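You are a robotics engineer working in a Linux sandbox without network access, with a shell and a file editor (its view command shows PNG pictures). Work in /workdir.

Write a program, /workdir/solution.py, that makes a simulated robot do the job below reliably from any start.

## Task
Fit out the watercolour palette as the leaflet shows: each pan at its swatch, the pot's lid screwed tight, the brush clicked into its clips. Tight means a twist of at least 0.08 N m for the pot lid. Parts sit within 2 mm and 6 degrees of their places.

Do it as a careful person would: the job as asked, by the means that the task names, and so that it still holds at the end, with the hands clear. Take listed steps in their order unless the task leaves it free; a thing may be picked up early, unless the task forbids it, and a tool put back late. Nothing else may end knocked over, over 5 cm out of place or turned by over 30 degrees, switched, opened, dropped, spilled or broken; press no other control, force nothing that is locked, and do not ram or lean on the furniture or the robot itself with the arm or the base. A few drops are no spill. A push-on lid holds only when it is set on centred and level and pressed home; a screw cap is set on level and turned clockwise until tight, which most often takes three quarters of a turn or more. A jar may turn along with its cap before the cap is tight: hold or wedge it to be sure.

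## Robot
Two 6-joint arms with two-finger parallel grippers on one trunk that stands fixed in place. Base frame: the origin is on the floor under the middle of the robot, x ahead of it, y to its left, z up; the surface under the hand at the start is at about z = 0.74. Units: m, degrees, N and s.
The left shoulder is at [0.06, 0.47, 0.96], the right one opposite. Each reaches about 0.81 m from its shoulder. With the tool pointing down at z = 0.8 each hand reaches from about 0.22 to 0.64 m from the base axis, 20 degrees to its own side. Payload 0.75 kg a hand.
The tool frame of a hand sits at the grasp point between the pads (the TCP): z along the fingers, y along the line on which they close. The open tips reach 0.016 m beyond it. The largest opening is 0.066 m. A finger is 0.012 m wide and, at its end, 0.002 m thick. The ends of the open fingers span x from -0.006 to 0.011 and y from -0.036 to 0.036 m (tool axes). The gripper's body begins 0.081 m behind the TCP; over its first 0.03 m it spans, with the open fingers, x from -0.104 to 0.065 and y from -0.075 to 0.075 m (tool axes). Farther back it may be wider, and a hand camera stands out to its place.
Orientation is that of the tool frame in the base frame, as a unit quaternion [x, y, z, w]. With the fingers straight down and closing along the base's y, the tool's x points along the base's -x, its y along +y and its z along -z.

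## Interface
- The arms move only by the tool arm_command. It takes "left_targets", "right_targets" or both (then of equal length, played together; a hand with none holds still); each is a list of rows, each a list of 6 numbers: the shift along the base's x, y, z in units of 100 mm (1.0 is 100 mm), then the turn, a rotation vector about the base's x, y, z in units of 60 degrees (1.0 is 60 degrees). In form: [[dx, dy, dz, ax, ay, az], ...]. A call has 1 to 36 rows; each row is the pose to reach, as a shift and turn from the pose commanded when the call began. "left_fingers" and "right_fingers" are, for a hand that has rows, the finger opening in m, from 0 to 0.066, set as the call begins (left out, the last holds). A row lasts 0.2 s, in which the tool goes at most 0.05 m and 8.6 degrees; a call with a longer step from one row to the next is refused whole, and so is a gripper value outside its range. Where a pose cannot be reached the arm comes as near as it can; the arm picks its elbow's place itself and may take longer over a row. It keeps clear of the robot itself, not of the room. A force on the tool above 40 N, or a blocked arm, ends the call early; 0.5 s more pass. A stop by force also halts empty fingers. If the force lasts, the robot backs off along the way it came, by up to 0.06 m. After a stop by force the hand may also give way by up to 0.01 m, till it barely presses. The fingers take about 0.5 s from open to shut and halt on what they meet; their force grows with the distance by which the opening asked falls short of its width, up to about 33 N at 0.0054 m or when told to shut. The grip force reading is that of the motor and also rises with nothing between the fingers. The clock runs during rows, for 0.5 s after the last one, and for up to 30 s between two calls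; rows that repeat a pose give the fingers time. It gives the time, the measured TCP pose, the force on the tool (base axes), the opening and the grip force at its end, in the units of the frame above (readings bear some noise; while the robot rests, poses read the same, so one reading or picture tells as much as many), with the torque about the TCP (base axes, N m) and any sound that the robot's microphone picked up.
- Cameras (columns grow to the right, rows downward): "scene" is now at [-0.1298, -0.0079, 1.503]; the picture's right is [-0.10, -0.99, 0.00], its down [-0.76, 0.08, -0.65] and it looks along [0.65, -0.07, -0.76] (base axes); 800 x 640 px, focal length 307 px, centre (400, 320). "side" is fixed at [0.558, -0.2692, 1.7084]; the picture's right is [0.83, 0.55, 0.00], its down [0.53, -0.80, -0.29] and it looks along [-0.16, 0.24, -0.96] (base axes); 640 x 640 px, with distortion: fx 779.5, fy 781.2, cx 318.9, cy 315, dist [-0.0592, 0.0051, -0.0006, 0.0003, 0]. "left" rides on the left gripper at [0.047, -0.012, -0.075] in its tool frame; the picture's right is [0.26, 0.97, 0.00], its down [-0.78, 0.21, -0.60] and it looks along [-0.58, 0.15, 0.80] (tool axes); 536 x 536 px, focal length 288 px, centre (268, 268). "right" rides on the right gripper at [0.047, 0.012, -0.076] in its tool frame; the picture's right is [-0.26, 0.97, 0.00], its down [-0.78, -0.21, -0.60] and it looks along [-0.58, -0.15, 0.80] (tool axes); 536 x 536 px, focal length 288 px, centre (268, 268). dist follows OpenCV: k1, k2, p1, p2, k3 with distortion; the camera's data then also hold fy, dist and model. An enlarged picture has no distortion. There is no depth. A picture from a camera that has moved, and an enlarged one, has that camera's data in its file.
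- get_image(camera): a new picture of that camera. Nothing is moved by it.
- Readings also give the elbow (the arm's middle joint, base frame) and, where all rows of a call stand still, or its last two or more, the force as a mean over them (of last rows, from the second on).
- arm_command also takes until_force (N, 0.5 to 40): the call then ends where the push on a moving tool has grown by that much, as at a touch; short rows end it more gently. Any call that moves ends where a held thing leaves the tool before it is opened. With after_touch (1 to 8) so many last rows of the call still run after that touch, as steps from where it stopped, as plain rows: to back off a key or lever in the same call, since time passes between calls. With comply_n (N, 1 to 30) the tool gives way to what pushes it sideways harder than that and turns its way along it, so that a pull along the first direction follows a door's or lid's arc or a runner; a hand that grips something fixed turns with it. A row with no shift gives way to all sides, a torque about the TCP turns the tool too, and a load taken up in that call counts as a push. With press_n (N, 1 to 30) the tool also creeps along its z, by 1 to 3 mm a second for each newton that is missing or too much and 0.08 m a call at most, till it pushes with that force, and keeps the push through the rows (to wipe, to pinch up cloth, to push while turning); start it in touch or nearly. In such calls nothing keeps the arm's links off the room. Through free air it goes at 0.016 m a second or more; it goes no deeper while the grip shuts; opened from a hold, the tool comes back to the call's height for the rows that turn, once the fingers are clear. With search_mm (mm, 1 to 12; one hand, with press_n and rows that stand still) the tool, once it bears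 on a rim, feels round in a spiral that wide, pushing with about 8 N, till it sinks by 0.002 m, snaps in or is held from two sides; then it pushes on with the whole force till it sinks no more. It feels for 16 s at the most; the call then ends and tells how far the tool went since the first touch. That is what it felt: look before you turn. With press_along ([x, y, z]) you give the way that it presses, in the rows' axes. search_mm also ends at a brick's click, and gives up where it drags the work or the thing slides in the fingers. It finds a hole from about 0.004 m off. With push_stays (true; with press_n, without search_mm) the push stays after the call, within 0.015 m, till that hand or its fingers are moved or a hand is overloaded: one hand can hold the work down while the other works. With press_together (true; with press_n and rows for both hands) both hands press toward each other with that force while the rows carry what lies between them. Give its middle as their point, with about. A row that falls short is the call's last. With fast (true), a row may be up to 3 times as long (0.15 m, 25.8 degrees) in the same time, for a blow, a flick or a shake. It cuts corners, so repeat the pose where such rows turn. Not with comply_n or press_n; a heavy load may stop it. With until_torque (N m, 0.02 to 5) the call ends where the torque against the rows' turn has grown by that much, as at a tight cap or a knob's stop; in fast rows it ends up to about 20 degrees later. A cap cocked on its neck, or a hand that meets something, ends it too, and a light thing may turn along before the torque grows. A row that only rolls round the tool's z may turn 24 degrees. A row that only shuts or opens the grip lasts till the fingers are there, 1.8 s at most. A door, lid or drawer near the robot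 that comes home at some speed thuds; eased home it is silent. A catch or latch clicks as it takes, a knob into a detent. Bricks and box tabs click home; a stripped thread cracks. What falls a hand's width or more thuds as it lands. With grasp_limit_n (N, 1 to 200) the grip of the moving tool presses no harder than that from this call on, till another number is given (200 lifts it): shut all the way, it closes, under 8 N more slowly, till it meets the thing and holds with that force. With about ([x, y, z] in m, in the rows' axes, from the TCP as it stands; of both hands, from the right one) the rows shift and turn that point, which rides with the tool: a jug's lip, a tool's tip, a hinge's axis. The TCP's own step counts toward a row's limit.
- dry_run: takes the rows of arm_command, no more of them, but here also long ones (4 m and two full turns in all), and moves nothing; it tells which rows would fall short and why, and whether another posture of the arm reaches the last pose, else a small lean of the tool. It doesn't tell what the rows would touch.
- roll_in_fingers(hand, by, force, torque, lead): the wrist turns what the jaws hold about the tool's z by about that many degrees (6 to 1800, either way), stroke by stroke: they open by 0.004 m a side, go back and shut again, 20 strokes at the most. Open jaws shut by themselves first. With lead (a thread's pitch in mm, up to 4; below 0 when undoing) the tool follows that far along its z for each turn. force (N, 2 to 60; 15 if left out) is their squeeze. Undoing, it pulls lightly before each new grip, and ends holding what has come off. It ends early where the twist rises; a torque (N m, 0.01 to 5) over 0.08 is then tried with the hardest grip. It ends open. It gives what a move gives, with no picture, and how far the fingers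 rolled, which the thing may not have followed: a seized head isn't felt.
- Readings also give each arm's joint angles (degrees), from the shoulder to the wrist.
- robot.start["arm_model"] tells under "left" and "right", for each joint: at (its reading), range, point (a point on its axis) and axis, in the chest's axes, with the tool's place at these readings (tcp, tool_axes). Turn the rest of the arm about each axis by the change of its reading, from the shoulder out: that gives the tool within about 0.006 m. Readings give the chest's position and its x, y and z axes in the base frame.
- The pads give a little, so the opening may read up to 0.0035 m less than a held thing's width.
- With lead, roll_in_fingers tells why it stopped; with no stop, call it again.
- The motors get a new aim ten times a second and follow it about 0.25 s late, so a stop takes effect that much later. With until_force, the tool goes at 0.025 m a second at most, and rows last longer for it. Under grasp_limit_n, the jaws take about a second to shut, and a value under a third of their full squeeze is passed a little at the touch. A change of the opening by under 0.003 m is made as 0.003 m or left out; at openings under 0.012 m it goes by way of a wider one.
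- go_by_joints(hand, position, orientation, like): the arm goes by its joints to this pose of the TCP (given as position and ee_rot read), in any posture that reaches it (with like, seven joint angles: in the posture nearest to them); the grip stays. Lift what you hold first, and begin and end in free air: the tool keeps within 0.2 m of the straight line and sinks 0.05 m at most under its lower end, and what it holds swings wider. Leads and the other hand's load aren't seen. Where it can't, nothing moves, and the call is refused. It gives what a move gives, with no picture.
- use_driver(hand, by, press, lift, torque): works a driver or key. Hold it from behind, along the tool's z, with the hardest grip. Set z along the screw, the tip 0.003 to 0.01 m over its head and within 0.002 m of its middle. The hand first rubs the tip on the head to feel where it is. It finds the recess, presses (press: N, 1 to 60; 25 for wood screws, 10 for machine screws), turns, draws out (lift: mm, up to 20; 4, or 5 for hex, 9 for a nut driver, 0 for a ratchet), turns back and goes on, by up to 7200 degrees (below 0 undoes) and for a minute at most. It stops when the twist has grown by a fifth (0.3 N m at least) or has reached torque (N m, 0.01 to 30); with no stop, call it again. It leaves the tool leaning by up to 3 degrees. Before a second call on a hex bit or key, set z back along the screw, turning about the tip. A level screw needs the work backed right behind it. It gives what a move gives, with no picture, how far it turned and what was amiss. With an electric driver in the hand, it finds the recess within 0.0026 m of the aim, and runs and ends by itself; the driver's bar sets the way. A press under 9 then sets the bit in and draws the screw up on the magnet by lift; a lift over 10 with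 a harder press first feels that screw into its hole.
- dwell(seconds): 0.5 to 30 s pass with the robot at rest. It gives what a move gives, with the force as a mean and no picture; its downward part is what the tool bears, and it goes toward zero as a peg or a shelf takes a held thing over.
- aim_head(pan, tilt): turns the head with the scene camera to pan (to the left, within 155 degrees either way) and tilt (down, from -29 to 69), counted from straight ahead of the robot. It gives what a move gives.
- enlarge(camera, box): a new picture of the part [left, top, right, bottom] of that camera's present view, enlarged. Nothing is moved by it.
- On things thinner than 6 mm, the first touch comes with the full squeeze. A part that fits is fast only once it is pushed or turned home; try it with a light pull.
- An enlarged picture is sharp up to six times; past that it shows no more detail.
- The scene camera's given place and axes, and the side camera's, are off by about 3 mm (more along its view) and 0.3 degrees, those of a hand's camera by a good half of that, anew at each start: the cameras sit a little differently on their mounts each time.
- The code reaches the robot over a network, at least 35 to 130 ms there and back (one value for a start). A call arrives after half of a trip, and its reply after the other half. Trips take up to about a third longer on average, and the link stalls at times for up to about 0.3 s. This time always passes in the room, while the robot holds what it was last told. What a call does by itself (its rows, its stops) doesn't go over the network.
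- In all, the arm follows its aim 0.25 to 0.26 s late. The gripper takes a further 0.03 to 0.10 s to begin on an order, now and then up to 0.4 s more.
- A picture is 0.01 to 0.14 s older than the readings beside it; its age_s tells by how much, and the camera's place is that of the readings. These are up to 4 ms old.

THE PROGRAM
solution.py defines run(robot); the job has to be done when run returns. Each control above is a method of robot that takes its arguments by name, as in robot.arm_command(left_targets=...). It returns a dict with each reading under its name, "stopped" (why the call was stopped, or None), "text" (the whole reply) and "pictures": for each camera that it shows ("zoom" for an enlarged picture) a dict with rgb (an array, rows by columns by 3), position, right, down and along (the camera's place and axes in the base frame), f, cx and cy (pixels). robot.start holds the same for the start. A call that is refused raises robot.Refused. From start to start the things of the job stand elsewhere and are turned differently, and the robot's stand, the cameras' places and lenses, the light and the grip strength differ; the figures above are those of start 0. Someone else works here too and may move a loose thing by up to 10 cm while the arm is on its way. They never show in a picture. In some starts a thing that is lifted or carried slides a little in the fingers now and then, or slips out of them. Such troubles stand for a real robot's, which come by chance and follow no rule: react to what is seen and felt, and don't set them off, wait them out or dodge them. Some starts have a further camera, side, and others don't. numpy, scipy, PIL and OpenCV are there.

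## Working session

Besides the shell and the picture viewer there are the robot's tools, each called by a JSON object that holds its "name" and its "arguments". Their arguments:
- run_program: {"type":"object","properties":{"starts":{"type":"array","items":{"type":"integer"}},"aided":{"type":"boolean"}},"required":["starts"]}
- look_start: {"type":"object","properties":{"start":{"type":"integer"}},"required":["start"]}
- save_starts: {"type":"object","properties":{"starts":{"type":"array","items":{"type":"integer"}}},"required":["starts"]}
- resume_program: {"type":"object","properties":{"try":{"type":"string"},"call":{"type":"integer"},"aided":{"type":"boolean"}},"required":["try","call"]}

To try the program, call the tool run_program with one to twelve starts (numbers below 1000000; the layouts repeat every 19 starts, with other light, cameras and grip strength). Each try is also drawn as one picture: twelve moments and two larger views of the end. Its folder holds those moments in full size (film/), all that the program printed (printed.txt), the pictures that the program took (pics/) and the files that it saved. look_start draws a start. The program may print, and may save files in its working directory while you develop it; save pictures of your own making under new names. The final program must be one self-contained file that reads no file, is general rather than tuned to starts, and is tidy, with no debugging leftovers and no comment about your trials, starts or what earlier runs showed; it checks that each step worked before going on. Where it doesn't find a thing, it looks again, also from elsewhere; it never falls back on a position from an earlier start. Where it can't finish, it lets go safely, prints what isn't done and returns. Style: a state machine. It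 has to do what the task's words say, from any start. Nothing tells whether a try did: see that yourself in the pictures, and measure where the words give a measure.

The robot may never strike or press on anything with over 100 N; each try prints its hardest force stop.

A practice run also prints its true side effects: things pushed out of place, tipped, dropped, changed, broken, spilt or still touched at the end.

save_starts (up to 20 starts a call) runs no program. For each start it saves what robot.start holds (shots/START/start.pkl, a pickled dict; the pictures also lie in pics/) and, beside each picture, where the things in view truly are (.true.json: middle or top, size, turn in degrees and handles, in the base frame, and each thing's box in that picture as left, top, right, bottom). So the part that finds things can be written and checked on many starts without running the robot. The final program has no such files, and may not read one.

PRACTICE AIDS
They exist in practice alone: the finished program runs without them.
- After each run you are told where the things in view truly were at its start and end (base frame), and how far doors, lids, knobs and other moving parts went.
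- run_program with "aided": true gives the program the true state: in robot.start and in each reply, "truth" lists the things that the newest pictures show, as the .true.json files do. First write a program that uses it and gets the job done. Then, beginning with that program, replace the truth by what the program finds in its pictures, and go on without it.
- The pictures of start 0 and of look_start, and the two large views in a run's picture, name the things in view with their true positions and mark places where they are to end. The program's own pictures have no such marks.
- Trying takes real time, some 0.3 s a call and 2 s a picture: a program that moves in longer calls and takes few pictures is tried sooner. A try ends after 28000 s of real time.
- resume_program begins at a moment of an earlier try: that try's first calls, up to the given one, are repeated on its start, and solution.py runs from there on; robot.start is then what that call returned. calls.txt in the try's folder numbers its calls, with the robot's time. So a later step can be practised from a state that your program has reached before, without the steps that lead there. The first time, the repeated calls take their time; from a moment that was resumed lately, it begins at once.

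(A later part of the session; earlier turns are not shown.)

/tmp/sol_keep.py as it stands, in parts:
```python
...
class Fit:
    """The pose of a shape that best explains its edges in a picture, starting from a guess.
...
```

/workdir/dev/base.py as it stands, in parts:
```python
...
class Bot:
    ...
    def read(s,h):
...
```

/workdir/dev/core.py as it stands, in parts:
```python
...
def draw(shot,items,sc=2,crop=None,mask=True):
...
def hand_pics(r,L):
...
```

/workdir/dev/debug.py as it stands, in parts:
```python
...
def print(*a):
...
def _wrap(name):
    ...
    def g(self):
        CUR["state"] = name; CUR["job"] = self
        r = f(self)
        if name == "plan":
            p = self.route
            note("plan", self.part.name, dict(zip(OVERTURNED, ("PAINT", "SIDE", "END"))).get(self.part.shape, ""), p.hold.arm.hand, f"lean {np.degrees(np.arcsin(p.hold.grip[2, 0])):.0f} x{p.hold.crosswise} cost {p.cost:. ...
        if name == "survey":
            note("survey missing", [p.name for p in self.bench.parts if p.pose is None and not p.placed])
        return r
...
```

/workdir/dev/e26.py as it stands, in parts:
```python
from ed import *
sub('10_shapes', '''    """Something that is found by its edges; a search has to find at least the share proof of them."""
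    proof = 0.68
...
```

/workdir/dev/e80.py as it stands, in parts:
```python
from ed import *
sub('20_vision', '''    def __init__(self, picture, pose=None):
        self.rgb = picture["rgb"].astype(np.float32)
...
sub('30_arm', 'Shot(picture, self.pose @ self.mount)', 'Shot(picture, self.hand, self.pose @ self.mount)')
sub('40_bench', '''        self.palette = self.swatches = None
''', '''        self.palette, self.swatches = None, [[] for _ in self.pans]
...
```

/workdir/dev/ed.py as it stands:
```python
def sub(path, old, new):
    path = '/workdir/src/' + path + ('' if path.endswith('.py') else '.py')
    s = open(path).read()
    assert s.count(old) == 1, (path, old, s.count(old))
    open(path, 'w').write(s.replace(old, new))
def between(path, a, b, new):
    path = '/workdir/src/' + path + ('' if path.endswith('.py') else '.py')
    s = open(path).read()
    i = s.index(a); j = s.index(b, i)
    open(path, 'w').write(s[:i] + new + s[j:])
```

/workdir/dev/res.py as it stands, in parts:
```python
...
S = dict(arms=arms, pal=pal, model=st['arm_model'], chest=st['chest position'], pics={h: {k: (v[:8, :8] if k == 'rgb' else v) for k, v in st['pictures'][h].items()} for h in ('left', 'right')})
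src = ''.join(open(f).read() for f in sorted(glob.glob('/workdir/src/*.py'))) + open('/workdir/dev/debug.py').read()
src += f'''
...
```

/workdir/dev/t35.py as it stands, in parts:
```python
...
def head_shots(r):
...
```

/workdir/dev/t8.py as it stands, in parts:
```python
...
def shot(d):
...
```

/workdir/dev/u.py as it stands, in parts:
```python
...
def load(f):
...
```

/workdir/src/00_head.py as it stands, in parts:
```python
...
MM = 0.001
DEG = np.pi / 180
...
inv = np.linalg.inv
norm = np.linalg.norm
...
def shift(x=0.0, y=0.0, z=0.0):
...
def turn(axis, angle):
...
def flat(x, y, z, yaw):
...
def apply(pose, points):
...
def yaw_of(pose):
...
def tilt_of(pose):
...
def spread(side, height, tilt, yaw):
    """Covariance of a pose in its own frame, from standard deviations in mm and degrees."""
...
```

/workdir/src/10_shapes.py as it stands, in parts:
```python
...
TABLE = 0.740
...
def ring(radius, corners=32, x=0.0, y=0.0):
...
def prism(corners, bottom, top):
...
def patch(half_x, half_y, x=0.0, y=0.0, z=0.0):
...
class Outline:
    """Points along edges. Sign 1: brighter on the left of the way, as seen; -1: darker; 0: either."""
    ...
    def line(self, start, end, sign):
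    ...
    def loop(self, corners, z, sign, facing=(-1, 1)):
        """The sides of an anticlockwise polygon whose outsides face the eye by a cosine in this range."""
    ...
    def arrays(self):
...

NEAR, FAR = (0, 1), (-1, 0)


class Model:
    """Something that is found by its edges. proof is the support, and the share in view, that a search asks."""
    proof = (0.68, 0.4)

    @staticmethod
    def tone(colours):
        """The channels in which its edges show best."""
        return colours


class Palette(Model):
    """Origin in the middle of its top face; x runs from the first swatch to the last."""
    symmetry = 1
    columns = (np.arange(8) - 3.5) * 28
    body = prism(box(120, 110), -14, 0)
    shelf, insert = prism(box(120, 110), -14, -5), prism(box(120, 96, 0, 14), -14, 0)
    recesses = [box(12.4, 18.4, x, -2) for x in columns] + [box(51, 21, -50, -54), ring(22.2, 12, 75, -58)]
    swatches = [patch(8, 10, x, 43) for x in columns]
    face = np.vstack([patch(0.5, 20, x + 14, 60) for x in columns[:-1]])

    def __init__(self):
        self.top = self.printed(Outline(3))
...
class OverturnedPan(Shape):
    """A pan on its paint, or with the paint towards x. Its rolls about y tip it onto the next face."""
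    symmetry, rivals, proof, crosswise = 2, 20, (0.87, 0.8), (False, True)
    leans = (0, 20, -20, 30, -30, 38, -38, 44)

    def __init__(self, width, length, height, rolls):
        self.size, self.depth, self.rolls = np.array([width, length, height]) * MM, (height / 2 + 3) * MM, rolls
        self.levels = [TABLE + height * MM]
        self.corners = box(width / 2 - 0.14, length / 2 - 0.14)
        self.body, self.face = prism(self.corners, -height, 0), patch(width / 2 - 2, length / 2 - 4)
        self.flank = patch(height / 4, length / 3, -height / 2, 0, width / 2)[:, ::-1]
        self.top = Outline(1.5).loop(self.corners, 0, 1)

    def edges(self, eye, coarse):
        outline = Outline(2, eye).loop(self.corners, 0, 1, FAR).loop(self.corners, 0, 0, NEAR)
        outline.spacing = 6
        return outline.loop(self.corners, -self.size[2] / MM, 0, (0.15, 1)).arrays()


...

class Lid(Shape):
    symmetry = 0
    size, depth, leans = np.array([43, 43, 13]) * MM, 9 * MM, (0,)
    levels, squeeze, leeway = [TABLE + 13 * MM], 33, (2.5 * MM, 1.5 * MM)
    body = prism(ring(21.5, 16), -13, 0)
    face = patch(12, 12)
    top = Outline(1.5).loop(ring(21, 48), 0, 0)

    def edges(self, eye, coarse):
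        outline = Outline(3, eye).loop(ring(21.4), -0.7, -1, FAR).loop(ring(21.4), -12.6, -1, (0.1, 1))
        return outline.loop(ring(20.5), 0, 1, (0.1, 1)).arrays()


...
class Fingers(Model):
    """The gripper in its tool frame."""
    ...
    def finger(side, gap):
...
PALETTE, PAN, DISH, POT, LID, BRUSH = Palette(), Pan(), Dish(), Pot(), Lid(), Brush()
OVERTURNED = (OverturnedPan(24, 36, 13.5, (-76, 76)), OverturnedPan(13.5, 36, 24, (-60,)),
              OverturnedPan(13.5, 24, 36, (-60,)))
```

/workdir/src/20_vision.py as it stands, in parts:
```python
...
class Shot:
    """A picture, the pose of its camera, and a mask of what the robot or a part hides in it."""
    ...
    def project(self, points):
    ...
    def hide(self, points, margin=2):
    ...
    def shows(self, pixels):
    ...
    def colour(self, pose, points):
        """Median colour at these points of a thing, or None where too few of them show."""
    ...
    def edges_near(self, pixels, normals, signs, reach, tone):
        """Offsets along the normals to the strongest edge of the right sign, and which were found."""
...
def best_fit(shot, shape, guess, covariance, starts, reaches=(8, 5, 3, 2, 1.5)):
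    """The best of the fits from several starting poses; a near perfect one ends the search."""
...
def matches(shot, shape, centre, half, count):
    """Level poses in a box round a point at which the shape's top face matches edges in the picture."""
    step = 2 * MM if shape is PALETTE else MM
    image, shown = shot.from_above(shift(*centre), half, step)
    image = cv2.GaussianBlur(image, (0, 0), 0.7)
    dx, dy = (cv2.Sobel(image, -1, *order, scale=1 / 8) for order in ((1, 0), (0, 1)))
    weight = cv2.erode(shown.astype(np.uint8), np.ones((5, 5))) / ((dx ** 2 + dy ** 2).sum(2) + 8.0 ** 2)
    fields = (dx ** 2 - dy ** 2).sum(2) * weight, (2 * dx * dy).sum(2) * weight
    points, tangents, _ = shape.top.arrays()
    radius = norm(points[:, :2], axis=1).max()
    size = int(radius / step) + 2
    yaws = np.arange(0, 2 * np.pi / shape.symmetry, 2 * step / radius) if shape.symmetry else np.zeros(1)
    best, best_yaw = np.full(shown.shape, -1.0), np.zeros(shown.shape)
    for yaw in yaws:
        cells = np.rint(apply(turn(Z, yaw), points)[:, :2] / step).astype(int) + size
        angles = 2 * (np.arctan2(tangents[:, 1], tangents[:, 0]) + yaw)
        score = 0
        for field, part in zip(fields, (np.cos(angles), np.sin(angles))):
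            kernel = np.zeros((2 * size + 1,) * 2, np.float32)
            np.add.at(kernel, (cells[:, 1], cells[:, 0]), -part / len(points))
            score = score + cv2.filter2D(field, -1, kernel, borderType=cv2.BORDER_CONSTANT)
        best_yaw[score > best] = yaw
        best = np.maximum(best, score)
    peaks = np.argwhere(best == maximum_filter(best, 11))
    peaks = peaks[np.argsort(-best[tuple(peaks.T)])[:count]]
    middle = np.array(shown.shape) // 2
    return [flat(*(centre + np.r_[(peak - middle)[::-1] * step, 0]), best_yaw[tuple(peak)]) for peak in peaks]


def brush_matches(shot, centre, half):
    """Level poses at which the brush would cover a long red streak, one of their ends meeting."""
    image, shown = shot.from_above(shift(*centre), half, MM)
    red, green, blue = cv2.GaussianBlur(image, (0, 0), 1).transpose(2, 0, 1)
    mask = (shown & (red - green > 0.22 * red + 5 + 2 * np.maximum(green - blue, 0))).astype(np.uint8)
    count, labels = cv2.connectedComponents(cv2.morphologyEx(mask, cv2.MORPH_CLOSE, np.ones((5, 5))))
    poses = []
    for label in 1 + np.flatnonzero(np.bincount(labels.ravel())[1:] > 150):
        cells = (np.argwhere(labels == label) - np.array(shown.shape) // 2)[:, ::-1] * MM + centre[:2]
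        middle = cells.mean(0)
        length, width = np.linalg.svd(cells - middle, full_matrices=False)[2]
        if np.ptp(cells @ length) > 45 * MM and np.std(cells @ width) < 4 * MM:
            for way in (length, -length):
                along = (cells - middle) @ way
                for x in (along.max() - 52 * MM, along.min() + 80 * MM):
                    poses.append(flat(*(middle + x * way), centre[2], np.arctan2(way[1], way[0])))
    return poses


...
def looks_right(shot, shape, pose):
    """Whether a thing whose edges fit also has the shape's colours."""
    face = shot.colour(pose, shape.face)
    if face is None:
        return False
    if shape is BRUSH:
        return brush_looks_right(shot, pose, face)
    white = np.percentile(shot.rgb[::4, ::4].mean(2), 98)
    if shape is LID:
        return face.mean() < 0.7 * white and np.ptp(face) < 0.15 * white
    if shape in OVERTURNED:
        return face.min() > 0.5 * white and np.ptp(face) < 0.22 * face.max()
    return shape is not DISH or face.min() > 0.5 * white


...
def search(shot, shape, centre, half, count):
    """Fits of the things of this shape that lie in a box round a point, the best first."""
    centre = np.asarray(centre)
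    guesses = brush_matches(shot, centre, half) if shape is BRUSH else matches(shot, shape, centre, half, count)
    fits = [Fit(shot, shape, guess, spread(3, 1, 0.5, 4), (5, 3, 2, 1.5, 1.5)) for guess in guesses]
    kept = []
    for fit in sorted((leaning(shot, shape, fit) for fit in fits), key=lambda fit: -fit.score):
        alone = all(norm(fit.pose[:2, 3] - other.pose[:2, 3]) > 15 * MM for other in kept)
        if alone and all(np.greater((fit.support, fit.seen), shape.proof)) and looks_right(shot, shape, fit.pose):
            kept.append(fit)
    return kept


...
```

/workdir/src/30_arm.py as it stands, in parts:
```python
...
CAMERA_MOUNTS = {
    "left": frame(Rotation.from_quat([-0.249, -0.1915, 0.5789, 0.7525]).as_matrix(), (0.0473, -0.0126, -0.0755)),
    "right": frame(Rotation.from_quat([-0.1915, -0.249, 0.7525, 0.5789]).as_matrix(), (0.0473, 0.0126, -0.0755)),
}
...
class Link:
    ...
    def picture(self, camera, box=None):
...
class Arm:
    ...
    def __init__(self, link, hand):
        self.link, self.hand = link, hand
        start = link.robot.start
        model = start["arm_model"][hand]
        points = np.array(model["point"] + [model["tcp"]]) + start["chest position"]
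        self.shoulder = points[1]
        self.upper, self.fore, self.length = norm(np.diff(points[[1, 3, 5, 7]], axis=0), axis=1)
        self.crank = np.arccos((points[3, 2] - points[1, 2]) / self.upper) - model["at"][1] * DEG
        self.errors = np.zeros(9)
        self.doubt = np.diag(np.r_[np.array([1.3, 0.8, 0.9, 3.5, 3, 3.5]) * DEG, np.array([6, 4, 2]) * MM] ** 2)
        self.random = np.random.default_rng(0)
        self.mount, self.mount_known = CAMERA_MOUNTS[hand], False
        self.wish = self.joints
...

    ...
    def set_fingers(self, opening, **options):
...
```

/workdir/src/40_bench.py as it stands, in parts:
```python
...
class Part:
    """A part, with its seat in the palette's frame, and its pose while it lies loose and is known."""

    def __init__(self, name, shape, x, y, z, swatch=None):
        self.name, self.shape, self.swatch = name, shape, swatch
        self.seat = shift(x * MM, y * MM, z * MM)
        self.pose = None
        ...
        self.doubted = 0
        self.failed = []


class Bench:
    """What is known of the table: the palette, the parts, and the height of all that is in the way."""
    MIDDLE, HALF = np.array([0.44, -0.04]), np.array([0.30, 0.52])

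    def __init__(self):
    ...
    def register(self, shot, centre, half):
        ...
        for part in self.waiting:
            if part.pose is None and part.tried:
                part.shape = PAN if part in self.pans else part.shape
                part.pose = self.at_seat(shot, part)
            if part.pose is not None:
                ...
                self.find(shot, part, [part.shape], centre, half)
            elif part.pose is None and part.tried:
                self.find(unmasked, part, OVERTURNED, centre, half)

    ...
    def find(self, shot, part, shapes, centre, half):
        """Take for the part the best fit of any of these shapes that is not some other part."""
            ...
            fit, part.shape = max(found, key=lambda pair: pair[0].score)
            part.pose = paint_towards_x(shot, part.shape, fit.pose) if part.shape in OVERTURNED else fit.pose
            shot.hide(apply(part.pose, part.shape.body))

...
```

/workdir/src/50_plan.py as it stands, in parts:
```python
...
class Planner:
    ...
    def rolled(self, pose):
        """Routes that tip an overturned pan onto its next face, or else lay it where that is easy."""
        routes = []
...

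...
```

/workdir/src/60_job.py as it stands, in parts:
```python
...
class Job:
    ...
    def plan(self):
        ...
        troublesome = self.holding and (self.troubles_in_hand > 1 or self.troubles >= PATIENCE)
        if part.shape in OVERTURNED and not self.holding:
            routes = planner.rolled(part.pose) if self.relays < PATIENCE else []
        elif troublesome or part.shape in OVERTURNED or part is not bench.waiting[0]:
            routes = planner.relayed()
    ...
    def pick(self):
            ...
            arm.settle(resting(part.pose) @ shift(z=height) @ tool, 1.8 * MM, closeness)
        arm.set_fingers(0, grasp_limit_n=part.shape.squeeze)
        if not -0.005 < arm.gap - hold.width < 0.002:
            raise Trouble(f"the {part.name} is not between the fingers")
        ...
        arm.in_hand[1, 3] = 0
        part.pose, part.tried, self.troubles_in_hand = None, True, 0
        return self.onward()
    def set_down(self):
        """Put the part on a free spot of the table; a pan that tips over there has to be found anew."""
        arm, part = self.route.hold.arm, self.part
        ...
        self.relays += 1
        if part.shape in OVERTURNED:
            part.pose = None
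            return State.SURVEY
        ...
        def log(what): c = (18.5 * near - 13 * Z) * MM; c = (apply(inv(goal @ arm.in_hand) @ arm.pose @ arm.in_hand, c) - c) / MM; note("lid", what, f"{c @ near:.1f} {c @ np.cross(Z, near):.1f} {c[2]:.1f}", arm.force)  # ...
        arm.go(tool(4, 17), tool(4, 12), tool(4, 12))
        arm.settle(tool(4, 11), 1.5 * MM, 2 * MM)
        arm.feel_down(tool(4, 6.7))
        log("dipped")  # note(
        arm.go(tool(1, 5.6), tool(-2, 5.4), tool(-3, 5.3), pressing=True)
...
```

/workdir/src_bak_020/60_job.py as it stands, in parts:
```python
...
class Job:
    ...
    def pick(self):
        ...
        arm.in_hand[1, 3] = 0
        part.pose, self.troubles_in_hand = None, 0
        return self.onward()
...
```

View /workdir/v/a.png

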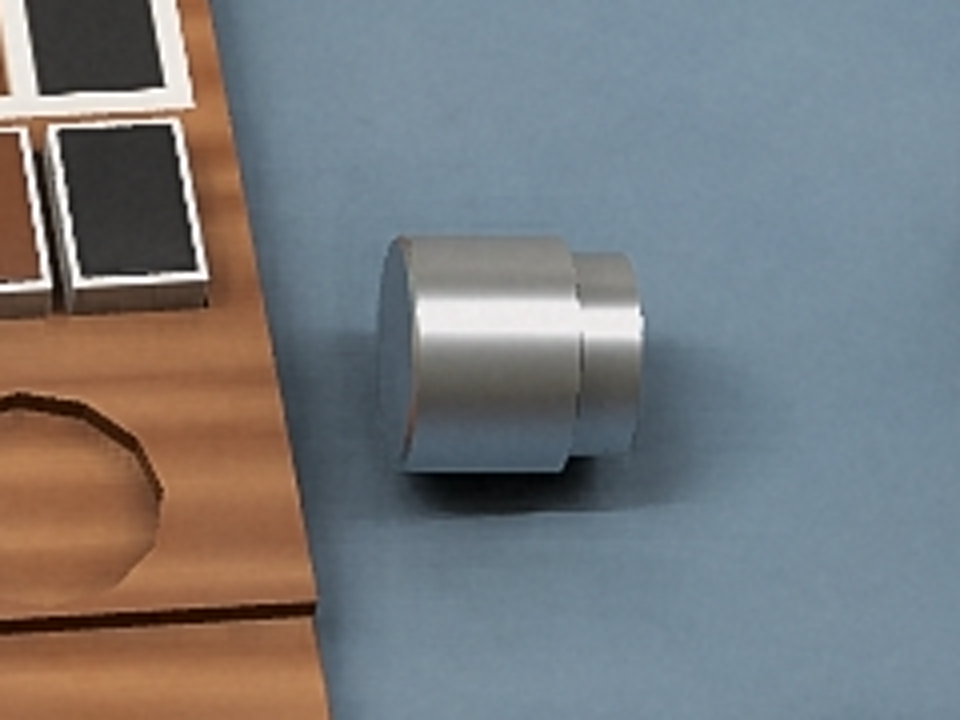

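```bash
cd /workdir/dev && cat > e81.py <<'EOF'
from ed import *
sub('10_shapes', '''    """Something that is found by its edges. proof is the support, and the share in view, that a search asks."""
    proof = (0.68, 0.4)

''', '''    """Something that is found by its edges.

    A search goes in steps of grain; proof is the support, and the share in view, that it asks of a fit.
    """
    grain, proof = MM, (0.68, 0.4)

    def plan(self, eye):
        """The points and tangents that a search expects in a picture laid onto the xy plane."""
        return self.top.arrays()[:2]

''')
sub('10_shapes', '''    symmetry = 1
    columns =''', '''    symmetry, grain = 1, 2 * MM
    columns =''')
sub('10_shapes', '''    leans = (0, 20, -20, 30, -30, 38, -38, 44)

    def __init__(self, width''', '''    leans = STEEP_LEANS

    def __init__(self, width''')
sub('10_shapes', '''NEAR, FAR = (0, 1), (-1, 0)
''', '''NEAR, FAR, ALL = (0, 1), (-1, 0), (-1, 1)
STEEP_LEANS = (0, 20, -20, 30, -30, 38, -38, 44)
''')
sub('10_shapes', '''class Lid(Shape):''', '''class ToppledPot(Shape):
    """The pot on its side. Origin in the middle of its axis; x towards the mouth. Its roll stands it up."""
    symmetry, grain, proof, leans, rolls = 1, 2 * MM, (0.75, 0.7), STEEP_LEANS, (-66,)
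    size, depth = np.array([39, 41.2, 41.2]) * MM, 6 * MM
    variants, levels = [np.eye(4), turn(Z, np.pi)], [TABLE + 20.6 * MM]
    body = np.roll(prism(ring(20.6, 16), -19.5, 19.5), 1, axis=1)
    face = patch(10, 8, -5, 0, 20)

    def edges(self, eye, coarse):
        """Drawn standing, then laid down."""
        eye = np.roll(eye, -1)
        outline = Outline(2, eye).loop(ring(20.6), -19.5, 0, ALL if eye[2] < -19.5 * MM else NEAR)
        outline.loop(ring(20.6), 8.5, 0, NEAR).loop(ring(17.6), 19.5, 0, ALL if eye[2] > 19.5 * MM else NEAR)
        for (radius, start, end), side in itertools.product(((20.6, -19.5, 8.5), (17.6, 12.5, 19.5)), (-1, 1)):
            angle = np.arctan2(eye[1], eye[0]) + side * np.arccos(min(1, radius * MM / norm(eye[:2])))
            x, y = radius * np.cos(angle), radius * np.sin(angle)
            outline.line((x, y, start), (x, y, end), 0)
        points, tangents, signs = outline.arrays()
        return np.roll(points, 1, axis=1), np.roll(tangents, 1, axis=1), signs

    def plan(self, eye):
        return [vectors - vectors[:, 2:] * eye / eye[2] for vectors in self.edges(eye, True)[:2]]


class Lid(Shape):''')
sub('10_shapes', '''OVERTURNED = (OverturnedPan(24, 36, 13.5, (-76, 76)), OverturnedPan(13.5, 36, 24, (-60,)),
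              OverturnedPan(13.5, 24, 36, (-60,)))
''', '''TOPPLED_POT = ToppledPot()
OVERTURNED = {POT: [TOPPLED_POT], PAN: [OverturnedPan(24, 36, 13.5, (-76, 76)), OverturnedPan(13.5, 36, 24, (-60,)),
                                        OverturnedPan(13.5, 24, 36, (-60,))]}
''')
sub('20_vision', '''    """Level poses in a box round a point at which the shape's top face matches edges in the picture."""
    step = 2 * MM if shape is PALETTE else MM
''', '''    """Level poses in a box round a point at which the shape's plan matches edges in the picture."""
    step, eye = shape.grain, shot.pose[:3, 3] - centre
''')
sub('20_vision', '''    points, tangents, _ = shape.top.arrays()
    radius = norm(points[:, :2], axis=1).max()
    size = int(radius / step) + 2
''', '''    radius = norm(shape.plan(eye)[0][:, :2], axis=1).max()
''')
sub('20_vision', '''        cells = np.rint(apply(turn(Z, yaw), points)[:, :2] / step).astype(int) + size
        angles = 2 * (np.arctan2(tangents[:, 1], tangents[:, 0]) + yaw)
        score = 0
''', '''        points, tangents = shape.plan(apply(turn(Z, -yaw), eye))
        cells = np.rint(apply(turn(Z, yaw), points)[:, :2] / step).astype(int)
        angles = 2 * (np.arctan2(tangents[:, 1], tangents[:, 0]) + yaw)
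        size, score = abs(cells).max(), 0
''')
sub('20_vision', '''            np.add.at(kernel, (cells[:, 1], cells[:, 0]), -part / len(points))''', '''            np.add.at(kernel, (cells[:, 1] + size, cells[:, 0] + size), -part / len(points))''')
sub('20_vision', '''def brush_matches(shot, centre, half):
    """Level poses at which the brush would cover a long red streak, one of their ends meeting."""
''', '''def tiled_matches(shot, shape, centre, half, count):
    """The matches of a shape whose plan changes with the view, from tiles small enough for one plan each."""
    side = 0.2 * norm(shot.pose[:3, 3] - centre)
    tiles = centre + list(itertools.product(*[np.linspace(-h, h, int(2 * h / side) + 2) for h in half], [0]))
    return [pose for tile in tiles[shot.shows(shot.project(tiles))]
            for pose in matches(shot, shape, tile, [side / 2 + 0.03] * 2, count // 2)]


def brush_matches(shot, centre, half):
    """Level poses at which the brush would cover a long red streak, one of their ends meeting."""
''')
sub('20_vision', '''    if shape in OVERTURNED:
        return face.min()''', '''    if shape in OVERTURNED[PAN]:
        return face.min()''')
sub('20_vision', '''    guesses = brush_matches(shot, centre, half) if shape is BRUSH else matches(shot, shape, centre, half, count)
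''', '''    if shape is BRUSH:
        guesses = brush_matches(shot, centre, half)
    else:
        guesses = (tiled_matches if shape is TOPPLED_POT else matches)(shot, shape, centre, half, count)
''')
sub('40_bench', '''    """A part, with its seat in the palette's frame, and its pose while it lies loose and is known."""

    def __init__(self, name, shape, x, y, z, swatch=None):
        self.name, self.shape, self.swatch = name, shape, swatch
''', '''    """A part, with its seat in the palette's frame, and its shape and pose while it lies loose and is known."""

    def __init__(self, name, shape, x, y, z, swatch=None):
        self.name, self.upright, self.shape, self.swatch = name, shape, shape, swatch
''')
sub('40_bench', '''        self.failed = []

''', '''        self.failed = []

    @property
    def overturned(self):
        return self.shape is not self.upright

''')
sub('40_bench', '''                part.shape = PAN if part in self.pans else part.shape
''', '''                part.shape = part.upright
''')
sub('40_bench', '''            elif part.pose is None and part.tried:
                self.find(unmasked, part, OVERTURNED, centre, half)''', '''            if part.pose is None and part.tried:
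                self.find(unmasked, part, OVERTURNED.get(part.upright, []), centre, half)''')
sub('40_bench', '''if part.shape in OVERTURNED else fit.pose''', '''if part.shape in OVERTURNED[PAN] else fit.pose''')
sub('50_plan', '''Routes that tip an overturned pan onto''', '''Routes that tip an overturned part onto''')
sub('60_job', '''        if part.shape in OVERTURNED and not self.holding:''', '''        if part.overturned and not self.holding:''')
sub('60_job', '''troublesome or part.shape in OVERTURNED or''', '''troublesome or part.overturned or''')
sub('60_job', '''        if part.shape in OVERTURNED:
            part.pose = None''', '''        if part.overturned:
            part.pose = None''')
sub('60_job', '''a pan that tips over there''', '''one that tips over there''')
sub('60_job', '''        arm.set_fingers(0, grasp_limit_n=part.shape.squeeze)
''', '''        part.tried = True
        arm.set_fingers(0, grasp_limit_n=part.shape.squeeze)
''')
sub('60_job', '''        part.pose, part.tried, self.troubles_in_hand = None, True, 0''', '''        part.pose, self.troubles_in_hand = None, 0''')
s=open('debug.py').read().replace('dict(zip(OVERTURNED, ("PAINT", "SIDE", "END")))','dict(zip(OVERTURNED[PAN] + OVERTURNED[POT], ("PAINT", "SIDE", "END", "TOPPLED")))');open('debug.py','w').write(s)
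EOF
python3 e81.py && grep -n "OVERTURNED" ../src/*.py && cat > t81.py <<'EOF'
from t35 import *
r='/workdir/runs/038_start123'
n,one=head_shots(r)
ims=[]
for k in range(0,n):
    sh=one(k);t=time.process_time()
    TOPPLED_POT.proof=(0.5,0.5)
    fs=search(sh,TOPPLED_POT,(*Bench.MIDDLE,TOPPLED_POT.levels[0]),(0.26,0.48),4)
    print(k,f'{time.process_time()-t:.1f}s',[(f'{f.support:.2f} {f.seen:.2f}',(f.pose[:3,3]*1e3).round(),round(yaw_of(f.pose)/DEG),round(tilt_of(f.pose)/DEG),sh.colour(f.pose,TOPPLED_POT.face).round()) for f in fs[:3]])
    if fs: ims.append(draw(sh,[(TOPPLED_POT,fs[0].pose)],3,150))
cv2.imwrite('/workdir/v/a.png',np.vstack([np.hstack(ims[:4]),np.hstack(ims[4:8])]))
EOF
python3 t81.py
```

```text
../src/10_shapes.py:312:OVERTURNED = {POT: [TOPPLED_POT], PAN: [OverturnedPan(24, 36, 13.5, (-76, 76)), OverturnedPan(13.5, 36, 24, (-60,)),
../src/20_vision.py:212:    if shape in OVERTURNED[PAN]:
../src/40_bench.py:145:                self.find(unmasked, part, OVERTURNED.get(part.upright, []), centre, half)
../src/40_bench.py:164:            part.pose = paint_towards_x(shot, part.shape, fit.pose) if part.shape in OVERTURNED[PAN] else fit.pose
0 10.4s [('0.65 1.00', array([ 687., -226.,  761.]), -101, 1, array([160., 140., 105.], dtype=float32)), ('0.57 1.00', array([ 683., -265.,  761.]), -106, 0, array([133., 126., 111.], dtype=float32)), ('0.56 1.00', array([472., -22., 760.]), -91, 0, array([222., 131., 117.], dtype=float32))]
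1 9.8s [('0.60 1.00', array([ 687., -226.,  761.]), -101, 1, array([156., 139., 103.], dtype=float32)), ('0.55 1.00', array([ 683., -265.,  761.]), -106, 0, array([129., 122., 108.], dtype=float32))]
2 9.3s [('0.58 1.00', array([ 687., -226.,  761.]), -101, 1, array([155., 137., 102.], dtype=float32)), ('0.52 1.00', array([ 683., -265.,  761.]), -105, 1, array([130., 127., 118.], dtype=float32))]
3 9.3s [('0.88 1.00', array([ 684., -265.,  760.]), -106, 16, array([107., 108.,  98.], dtype=float32)), ('0.59 1.00', array([ 687., -226.,  761.]), -102, 1, array([155., 136.,  99.], dtype=float32)), ('0.54 1.00', array([468.,  49., 760.]), 90, 2, array([235., 221., 131.], dtype=float32))]
4 9.2s [('0.75 1.00', array([ 649., -218.,  760.]), -101, 2, array([123.,  78.,  42.], dtype=float32)), ('0.67 1.00', array([ 689., -227.,  761.]), -100, 1, array([154., 137., 112.], dtype=float32)), ('0.59 1.00', array([ 684., -261.,  761.]), 92, 0, array([125., 116.,  98.], dtype=float32))]
5 9.9s [('0.69 1.00', array([ 649., -218.,  761.]), -101, 2, array([125.,  78.,  46.], dtype=float32)), ('0.55 1.00', array([ 687., -226.,  761.]), -101, 1, array([155., 138., 101.], dtype=float32)), ('0.51 1.00', array([ 685., -261.,  761.]), 88, 1, array([120., 120.,  94.], dtype=float32))]
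6 9.4s [('0.64 1.00', array([ 686., -226.,  761.]), -102, 1, array([156., 137., 100.], dtype=float32)), ('0.54 1.00', array([468.,  49., 760.]), 90, 2, array([235., 221., 131.], dtype=float32)), ('0.54 1.00', array([685.,  -4., 761.]), -15, 0, array([145., 122.,  92.], dtype=float32))]
7 9.8s [('0.74 1.00', array([ 648., -218.,  761.]), -101, 2, array([125.,  79.,  45.], dtype=float32)), ('0.67 1.00', array([ 689., -227.,  761.]), -100, 1, array([153., 132., 108.], dtype=float32)), ('0.59 1.00', array([ 685., -261.,  761.]), 89, 0, array([128., 123., 106.], dtype=float32))]
8 10.1s [('0.62 1.00', array([ 687., -226.,  761.]), -101, 1, array([156., 137., 103.], dtype=float32)), ('0.60 1.00', array([ 683., -265.,  761.]), -105, 1, array([129., 128., 110.], dtype=float32)), ('0.51 1.00', array([695., -66., 761.]), -19, 0, array([102., 103.,  74.], dtype=float32))]
9 9.6s [('0.60 1.00', array([ 688., -226.,  761.]), -102, 1, array([155., 138., 102.], dtype=float32)), ('0.57 1.00', array([ 684., -265.,  761.]), -105, 1, array([134., 130., 114.], dtype=float32)), ('0.54 1.00', array([685.,  -4., 761.]), -15, 0, array([156., 126., 106.], dtype=float32))]
10 9.4s [('0.85 1.00', array([ 682., -225.,  767.]), -101, 2, array([156., 137., 108.], dtype=float32)), ('0.75 1.00', array([ 684., -264.,  761.]), -101, 0, array([126., 120., 114.], dtype=float32)), ('0.51 1.00', array([463.,  20., 760.]), 90, 1, array([232., 163.,  95.], dtype=float32))]
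11 9.5s [('0.59 1.00', array([ 686., -226.,  761.]), -101, 1, array([156., 138., 105.], dtype=float32)), ('0.54 1.00', array([ 683., -265.,  761.]), -105, 1, array([129., 127., 110.], dtype=float32))]
```

View /workdir/v/a.png

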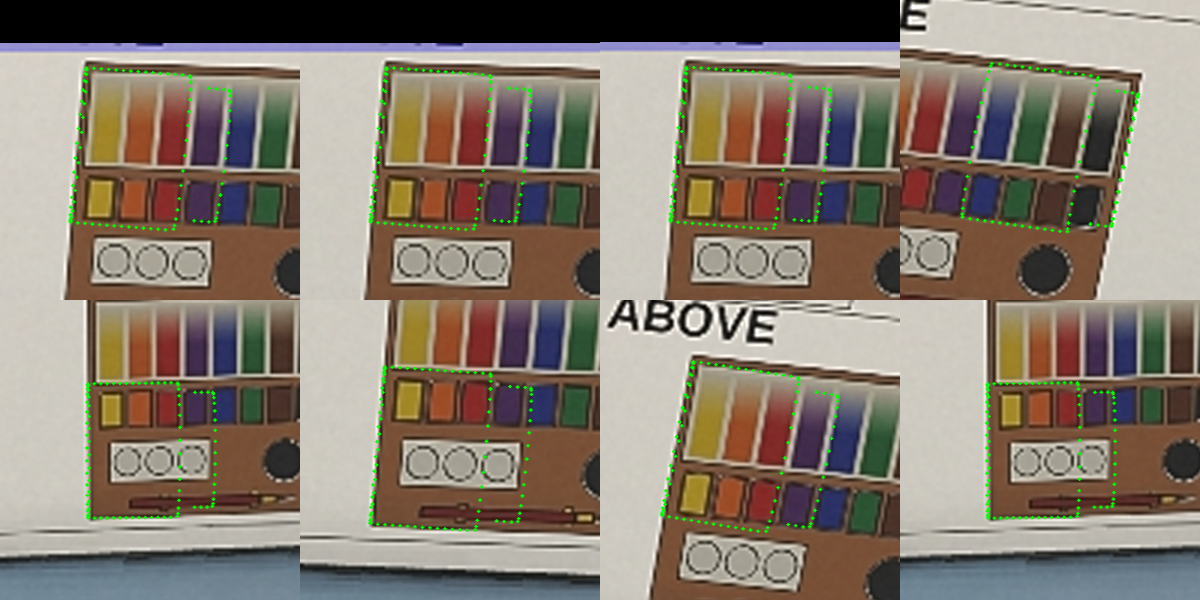

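```bash
cd /workdir/dev && cat > t82.py <<'EOF'
from t35 import *
r='/workdir/runs/038_start123'
n,one=head_shots(r)
ims=[]
for k in (2,3,5,7):
    sh=one(k)
    g=matches(sh,TOPPLED_POT,np.array([.377,-.205,.7606]),(.12,.12),8)
    print([((p[:3,3]*1e3).round()[:2],round(yaw_of(p)/DEG)) for p in g])
    f=max([Fit(sh,TOPPLED_POT,flat(.377,-.205,.7606,y*DEG),spread(3,1,.5,4),(5,3,2,1.5,1.5)) for y in range(-120,-60,10)],key=lambda f:f.score)
    print(f.support,f.pose[:3,3]*1e3,yaw_of(f.pose)/DEG)
    ims.append(draw(sh,[(TOPPLED_POT,f.pose)],6,280))
cv2.imwrite('/workdir/v/a.png',np.vstack([np.hstack(ims[:2]),np.hstack(ims[2:4])]))
EOF
python3 t82.py
```

```text
[(array([ 465., -133.]), 97), (array([ 469., -151.]), 175), (array([ 373., -211.]), 162), (array([ 407., -151.]), -9), (array([ 427., -151.]), 175), (array([ 461., -107.]), 104), (array([463., -85.]), -3), (array([ 415., -115.]), -74)]
0.7604166666666666 [ 379.25 -209.65  759.86] -94.73321814132785
[(array([ 465., -133.]), 97), (array([ 469., -151.]), 169), (array([ 373., -211.]), 169), (array([ 461., -105.]), 104), (array([ 415., -115.]), -75), (array([ 415., -143.]), 97), (array([ 401., -153.]), 169), (array([463., -85.]), -3)]
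0.7395833333333334 [ 379.4  -209.15  760.01] -94.97657107732314
[(array([ 465., -133.]), 98), (array([ 469., -153.]), 176), (array([ 407., -151.]), -9), (array([ 373., -211.]), 163), (array([ 427., -151.]), 176), (array([ 461., -107.]), 104), (array([463., -85.]), -2), (array([ 415., -115.]), -74)]
0.75 [ 379.31 -209.74  759.92] -94.65380083575741
[(array([ 461., -135.]), 104), (array([ 467., -153.]), 176), (array([ 373., -211.]), 163), (array([ 415., -145.]), -74), (array([ 463., -111.]), 98), (array([ 427., -153.]), 176), (array([463., -85.]), -2), (array([ 415., -113.]), 104)]
0.75 [ 379.11 -210.18  760.03] -94.79295209600281
```

View /workdir/v/a.png

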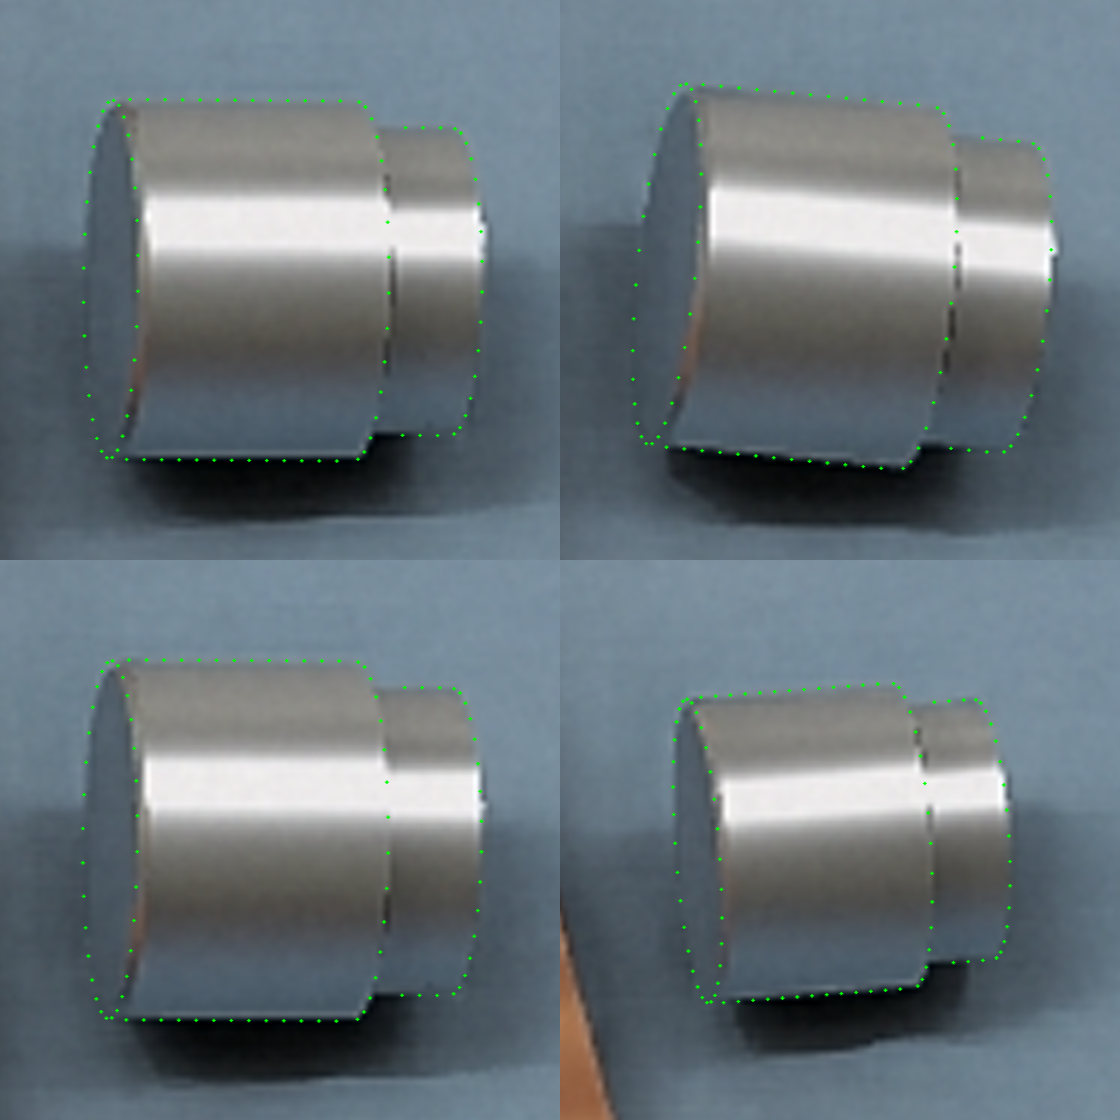

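```bash
cd /workdir/dev && cat > t83.py <<'EOF'
from t35 import *
def hand_shots(r,T,least=0.85):
    L=pickle.load(open(r+'/log.pkl','rb'));out=[]
    for n,f in hand_pics(r,L).items():
        e=L['calls'][n-1];h=e['args']['camera'];a=e['arms'][h]
        if e['state']!='search': continue
        s=Shot(load(f),h,a['pose']@CAMERA_MOUNTS[h])
        for side in(-1,1): s.hide(apply(a['pose'],Fingers.finger(side,.066)))
        if s.shows(s.project(apply(T,TOPPLED_POT.body))).mean()>least: out.append((n,s))
    return out
T0=flat(.3793,-.2097,.7606,-94.7*DEG)
if __name__=='__main__':
    S=hand_shots('/workdir/runs/038_start123',T0);print(len(S));ims=[];keep=[]
    for n,sh in S[:48:2]:
        f=best_fit(sh,TOPPLED_POT,T0,spread(5,1.5,.7,5),[shift(x*MM,y*MM)@T0 for x,y in[(0,0),*ring(4,6)]])
        print(n,f'{f.support:.2f} {f.seen:.2f}',(f.pose-T0)[:3,3]*1e3,round(yaw_of(f.pose)/DEG),sh.colour(f.pose,TOPPLED_POT.face))
        ims.append(draw(sh,[(TOPPLED_POT,f.pose)],2.5,125))
    cv2.imwrite('/workdir/v/a.png',np.vstack([np.hstack(ims[k:k+6]) for k in range(0,24,6)]))
EOF
python3 t83.py
```

```text
77
244 0.70 1.00 [-2.05  2.52 -1.65] -95 [213.57 211.33 206.42]
279 0.62 1.00 [ 2.34  0.27 -1.73] -95 [198.79 197.45 194.22]
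302 0.79 0.97 [ 0.44 -0.87 -3.18] -94 [160.75 160.12 155.21]
385 0.66 1.00 [-0.63  0.96 -2.19] -95 [227.7  224.64 219.73]
391 0.73 1.00 [ 1.53  1.17 -1.06] -95 [207.11 204.55 202.88]
494 0.69 1.00 [-3.13 -0.54 -1.6 ] -95 [217.08 214.7  209.52]
500 0.83 1.00 [ 0.09  1.58 -2.12] -94 [233.73 231.98 228.34]
526 0.80 1.00 [-0.58  0.66 -3.12] -95 [215.94 214.62 209.88]
637 0.64 1.00 [-2.68 -1.24 -1.22] -93 [217.   213.69 208.51]
643 0.78 0.86 [-0.99  0.79 -2.76] -95 [248.9  247.74 243.66]
711 0.66 0.99 [ 1.11 -3.68 -0.16] -93 [173.2  176.3  175.57]
728 0.67 1.00 [-2.92  1.97 -3.08] -94 [214.09 211.44 206.75]
758 0.71 1.00 [-2.88  0.76 -2.56] -95 [249.65 248.67 244.96]
768 0.71 1.00 [-0.25  2.36  0.14] -93 [151.82 153.01 151.89]
786 0.76 1.00 [-3.66  0.6  -2.91] -96 [175.71 176.1  171.33]
835 0.76 1.00 [ 0.39 -2.15  0.79] -94 [164.53 167.54 168.78]
850 0.76 1.00 [-3.37  1.55 -3.49] -94 [201.47 200.31 194.31]
868 0.83 0.93 [-0.08 -5.88 -0.47] -95 [155.56 157.58 154.34]
892 0.70 1.00 [-2.45 -2.43 -1.25] -93 [130.52 133.61 130.98]
901 0.78 1.00 [-2.13 -5.51 -1.01] -92 [168.54 172.82 173.04]
912 0.84 1.00 [-2.47 -0.84 -2.2 ] -94 [143.43 141.04 134.8 ]
940 0.83 1.00 [-1.05  1.42 -2.45] -93 [202.61 199.63 193.79]
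946 0.77 1.00 [ 1.69  0.02 -2.35] -95 [196.09 193.59 190.73]
973 0.72 1.00 [-0.77 -0.95 -3.07] -94 [184.99 183.03 178.8 ]
```

View /workdir/v/a.png

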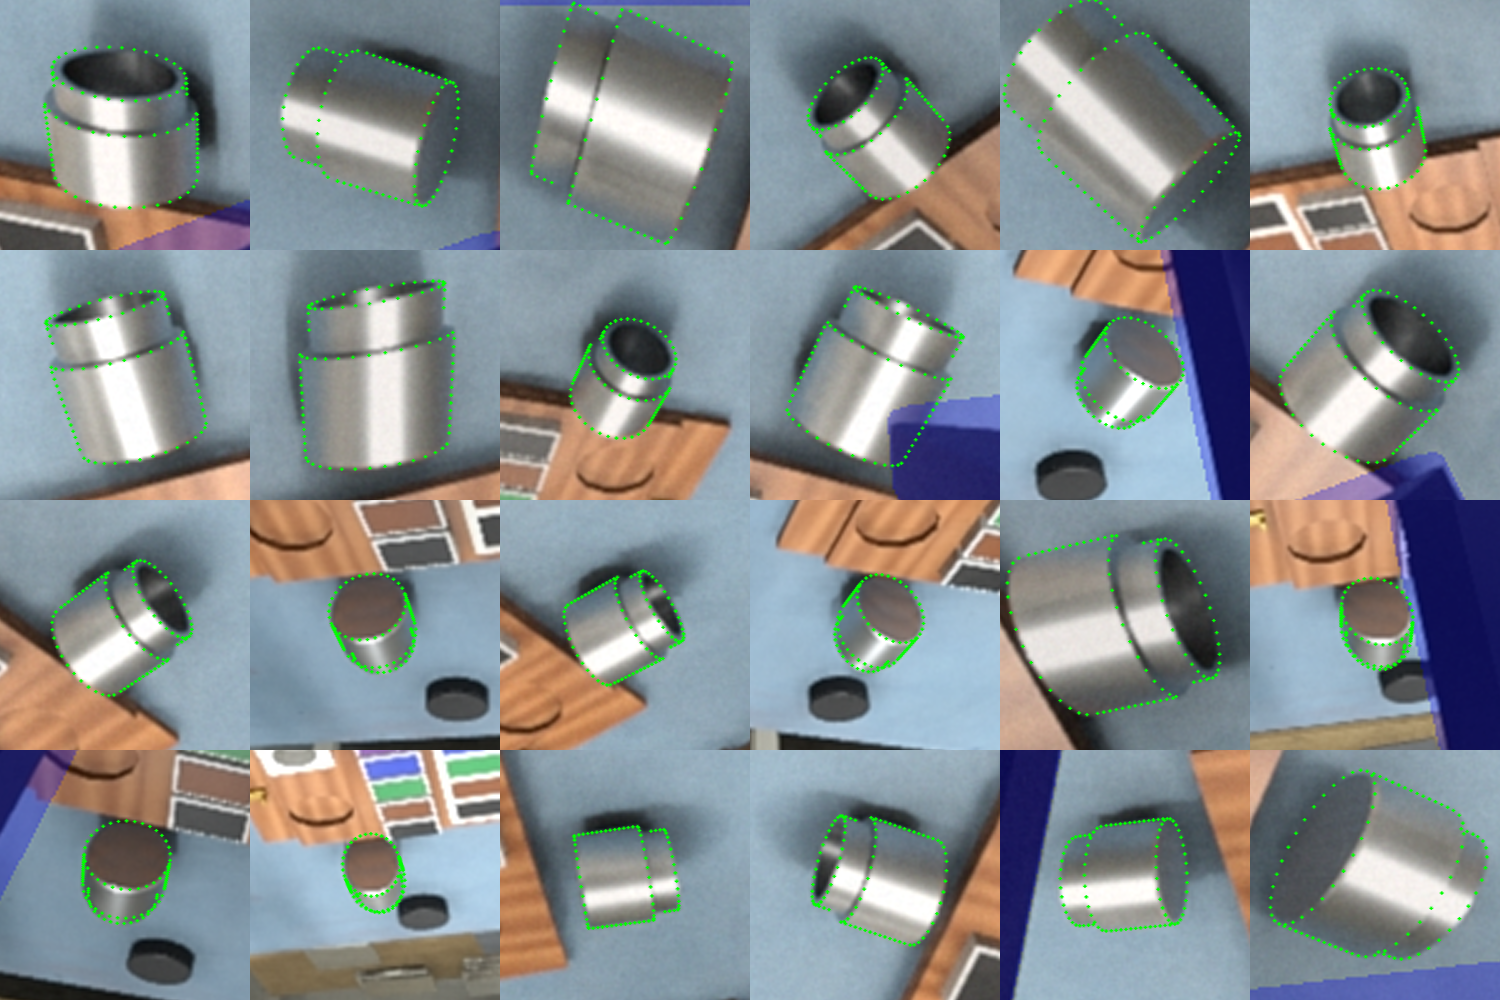

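```bash
cd /workdir/dev && cat > t84.py <<'EOF'
from t83 import *
S=[s for n,s in hand_shots('/workdir/runs/038_start123',T0)];n,one=head_shots('/workdir/runs/038_start123');S+=[one(k) for k in range(2,n)]
class One(Model):
    def __init__(s,f): s.f=f
    def edges(s,eye,c):
        eye=np.roll(eye,-1);o=Outline(2,eye);s.f(o,eye)
        p,t,g=o.arrays();return np.roll(p,1,1),np.roll(t,1,1),g
def sil(r,a,b):
    def f(o,eye):
        for side in(-1,1):
            an=np.arctan2(eye[1],eye[0])+side*np.arccos(r*MM/norm(eye[:2]));o.line((r*np.cos(an),r*np.sin(an),a),(r*np.cos(an),r*np.sin(an),b),0)
    return f
E={'base near':lambda o,e:o.loop(ring(20.6),-19.5,0,(.2,1)),'base far':lambda o,e:o.loop(ring(20.6),-19.5,0,FAR),
'shoulder':lambda o,e:o.loop(ring(20.6),8.5,0,(.2,1)),'neckfoot':lambda o,e:o.loop(ring(17.6),10,0,(.2,1)),
'mouth near':lambda o,e:o.loop(ring(17.6),19.5,0,(.2,1)),'mouth far':lambda o,e:o.loop(ring(17.6),19.5,0,FAR),
'inner near':lambda o,e:o.loop(ring(15.4),19.5,0,NEAR),'inner far':lambda o,e:o.loop(ring(15.4),19.5,0,FAR),'sil':sil(20.6,-19.5,8.5),'silneck':sil(17.6,12.5,19.5)}
R={}
for sh in S:
    f=best_fit(sh,TOPPLED_POT,T0,spread(5,1.5,.7,5),[shift(x*MM,y*MM)@T0 for x,y in[(0,0),*ring(4,6)]])
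    eye=apply(inv(f.pose),sh.pose[:3,3]);psi=np.arctan2(eye[0],norm(eye[1:]))/DEG;b=int(np.digitize(psi,[-30,-8,8,30]))
    sc=sh.focal/norm(eye)*MM
    for k,e in E.items():
        P,t,g=One(e).edges(eye,0);px=sh.project(apply(f.pose,P));al=sh.project(apply(f.pose,P+t*1e-4))-px;nm=al[:,::-1]*[1,-1]/norm(al,axis=1)[:,None]
        o,fd=sh.edges_near(px,nm,g,2.5,Model.tone);v=sh.shows(px)
        if v.sum()>3: R.setdefault(k,{}).setdefault(b,[]).append(((fd&(abs(o)<.8))[v].mean(),fd[v].mean(),np.median(o[fd&v])/sc if (fd&v).any() else np.nan))
for k,d in R.items(): print(f'{k:11s}',' | '.join(f'{len(d[b]):2d} '+' '.join(f'{x:5.2f}' for x in np.nanmean(d[b],0)) for b in sorted(d)))
EOF
python3 t84.py
```

```text
base near   28  0.52  0.99 -1.21 | 24  0.54  0.91 -0.01 |  8  0.64  0.88  0.38 | 16  0.76  0.91  0.29 | 11  0.94  0.98  0.22
base far    28  0.56  0.87 -0.43 | 24  0.40  0.49 -0.25 |  8  0.25  0.54  0.87 | 16  0.10  0.22 -0.44 | 11  0.25  0.54 -0.75
shoulder    28  0.63  0.88  0.80 | 24  0.71  0.74 -0.01 |  8  0.88  0.95 -0.27 | 16  0.90  0.96 -0.18 | 11  0.92  0.97 -0.29
neckfoot    28  0.04  0.75  2.92 | 24  0.38  0.70 -0.35 |  8  0.46  0.95 -0.84 | 16  0.52  0.89 -0.63 | 11  0.65  0.93 -0.68
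mouth near  28  0.93  1.00 -0.09 | 24  0.84  0.84 -0.05 |  8  0.77  0.80  0.10 | 16  0.62  0.95  0.56 | 11  0.30  1.00  1.47
mouth far   28  0.09  0.34  1.97 | 24  0.11  0.28  0.45 |  8  0.18  0.44 -1.26 | 16  0.59  0.90  0.50 | 11  0.20  0.92  2.12
inner near  28  0.06  0.98  2.32 | 24  0.15  0.81  1.09 |  8  0.74  0.84  0.37 | 16  0.89  0.98 -0.10 | 11  0.83  1.00 -0.12
inner far   28  0.05  0.24  0.15 | 24  0.05  0.17  0.25 |  8  0.19  0.51 -1.28 | 16  0.85  0.95 -0.11 | 11  0.73  0.97  0.67
sil         28  0.82  0.97 -0.06 | 24  0.94  0.96  0.01 |  8  1.00  1.00 -0.01 | 16  0.90  0.94  0.02 | 11  0.81  0.93 -0.10
silneck     28  0.12  0.95  0.09 | 24  0.80  0.85  0.07 |  8  0.75  0.81  0.10 | 16  0.93  0.93  0.02 | 11  0.55  0.85  0.12
```

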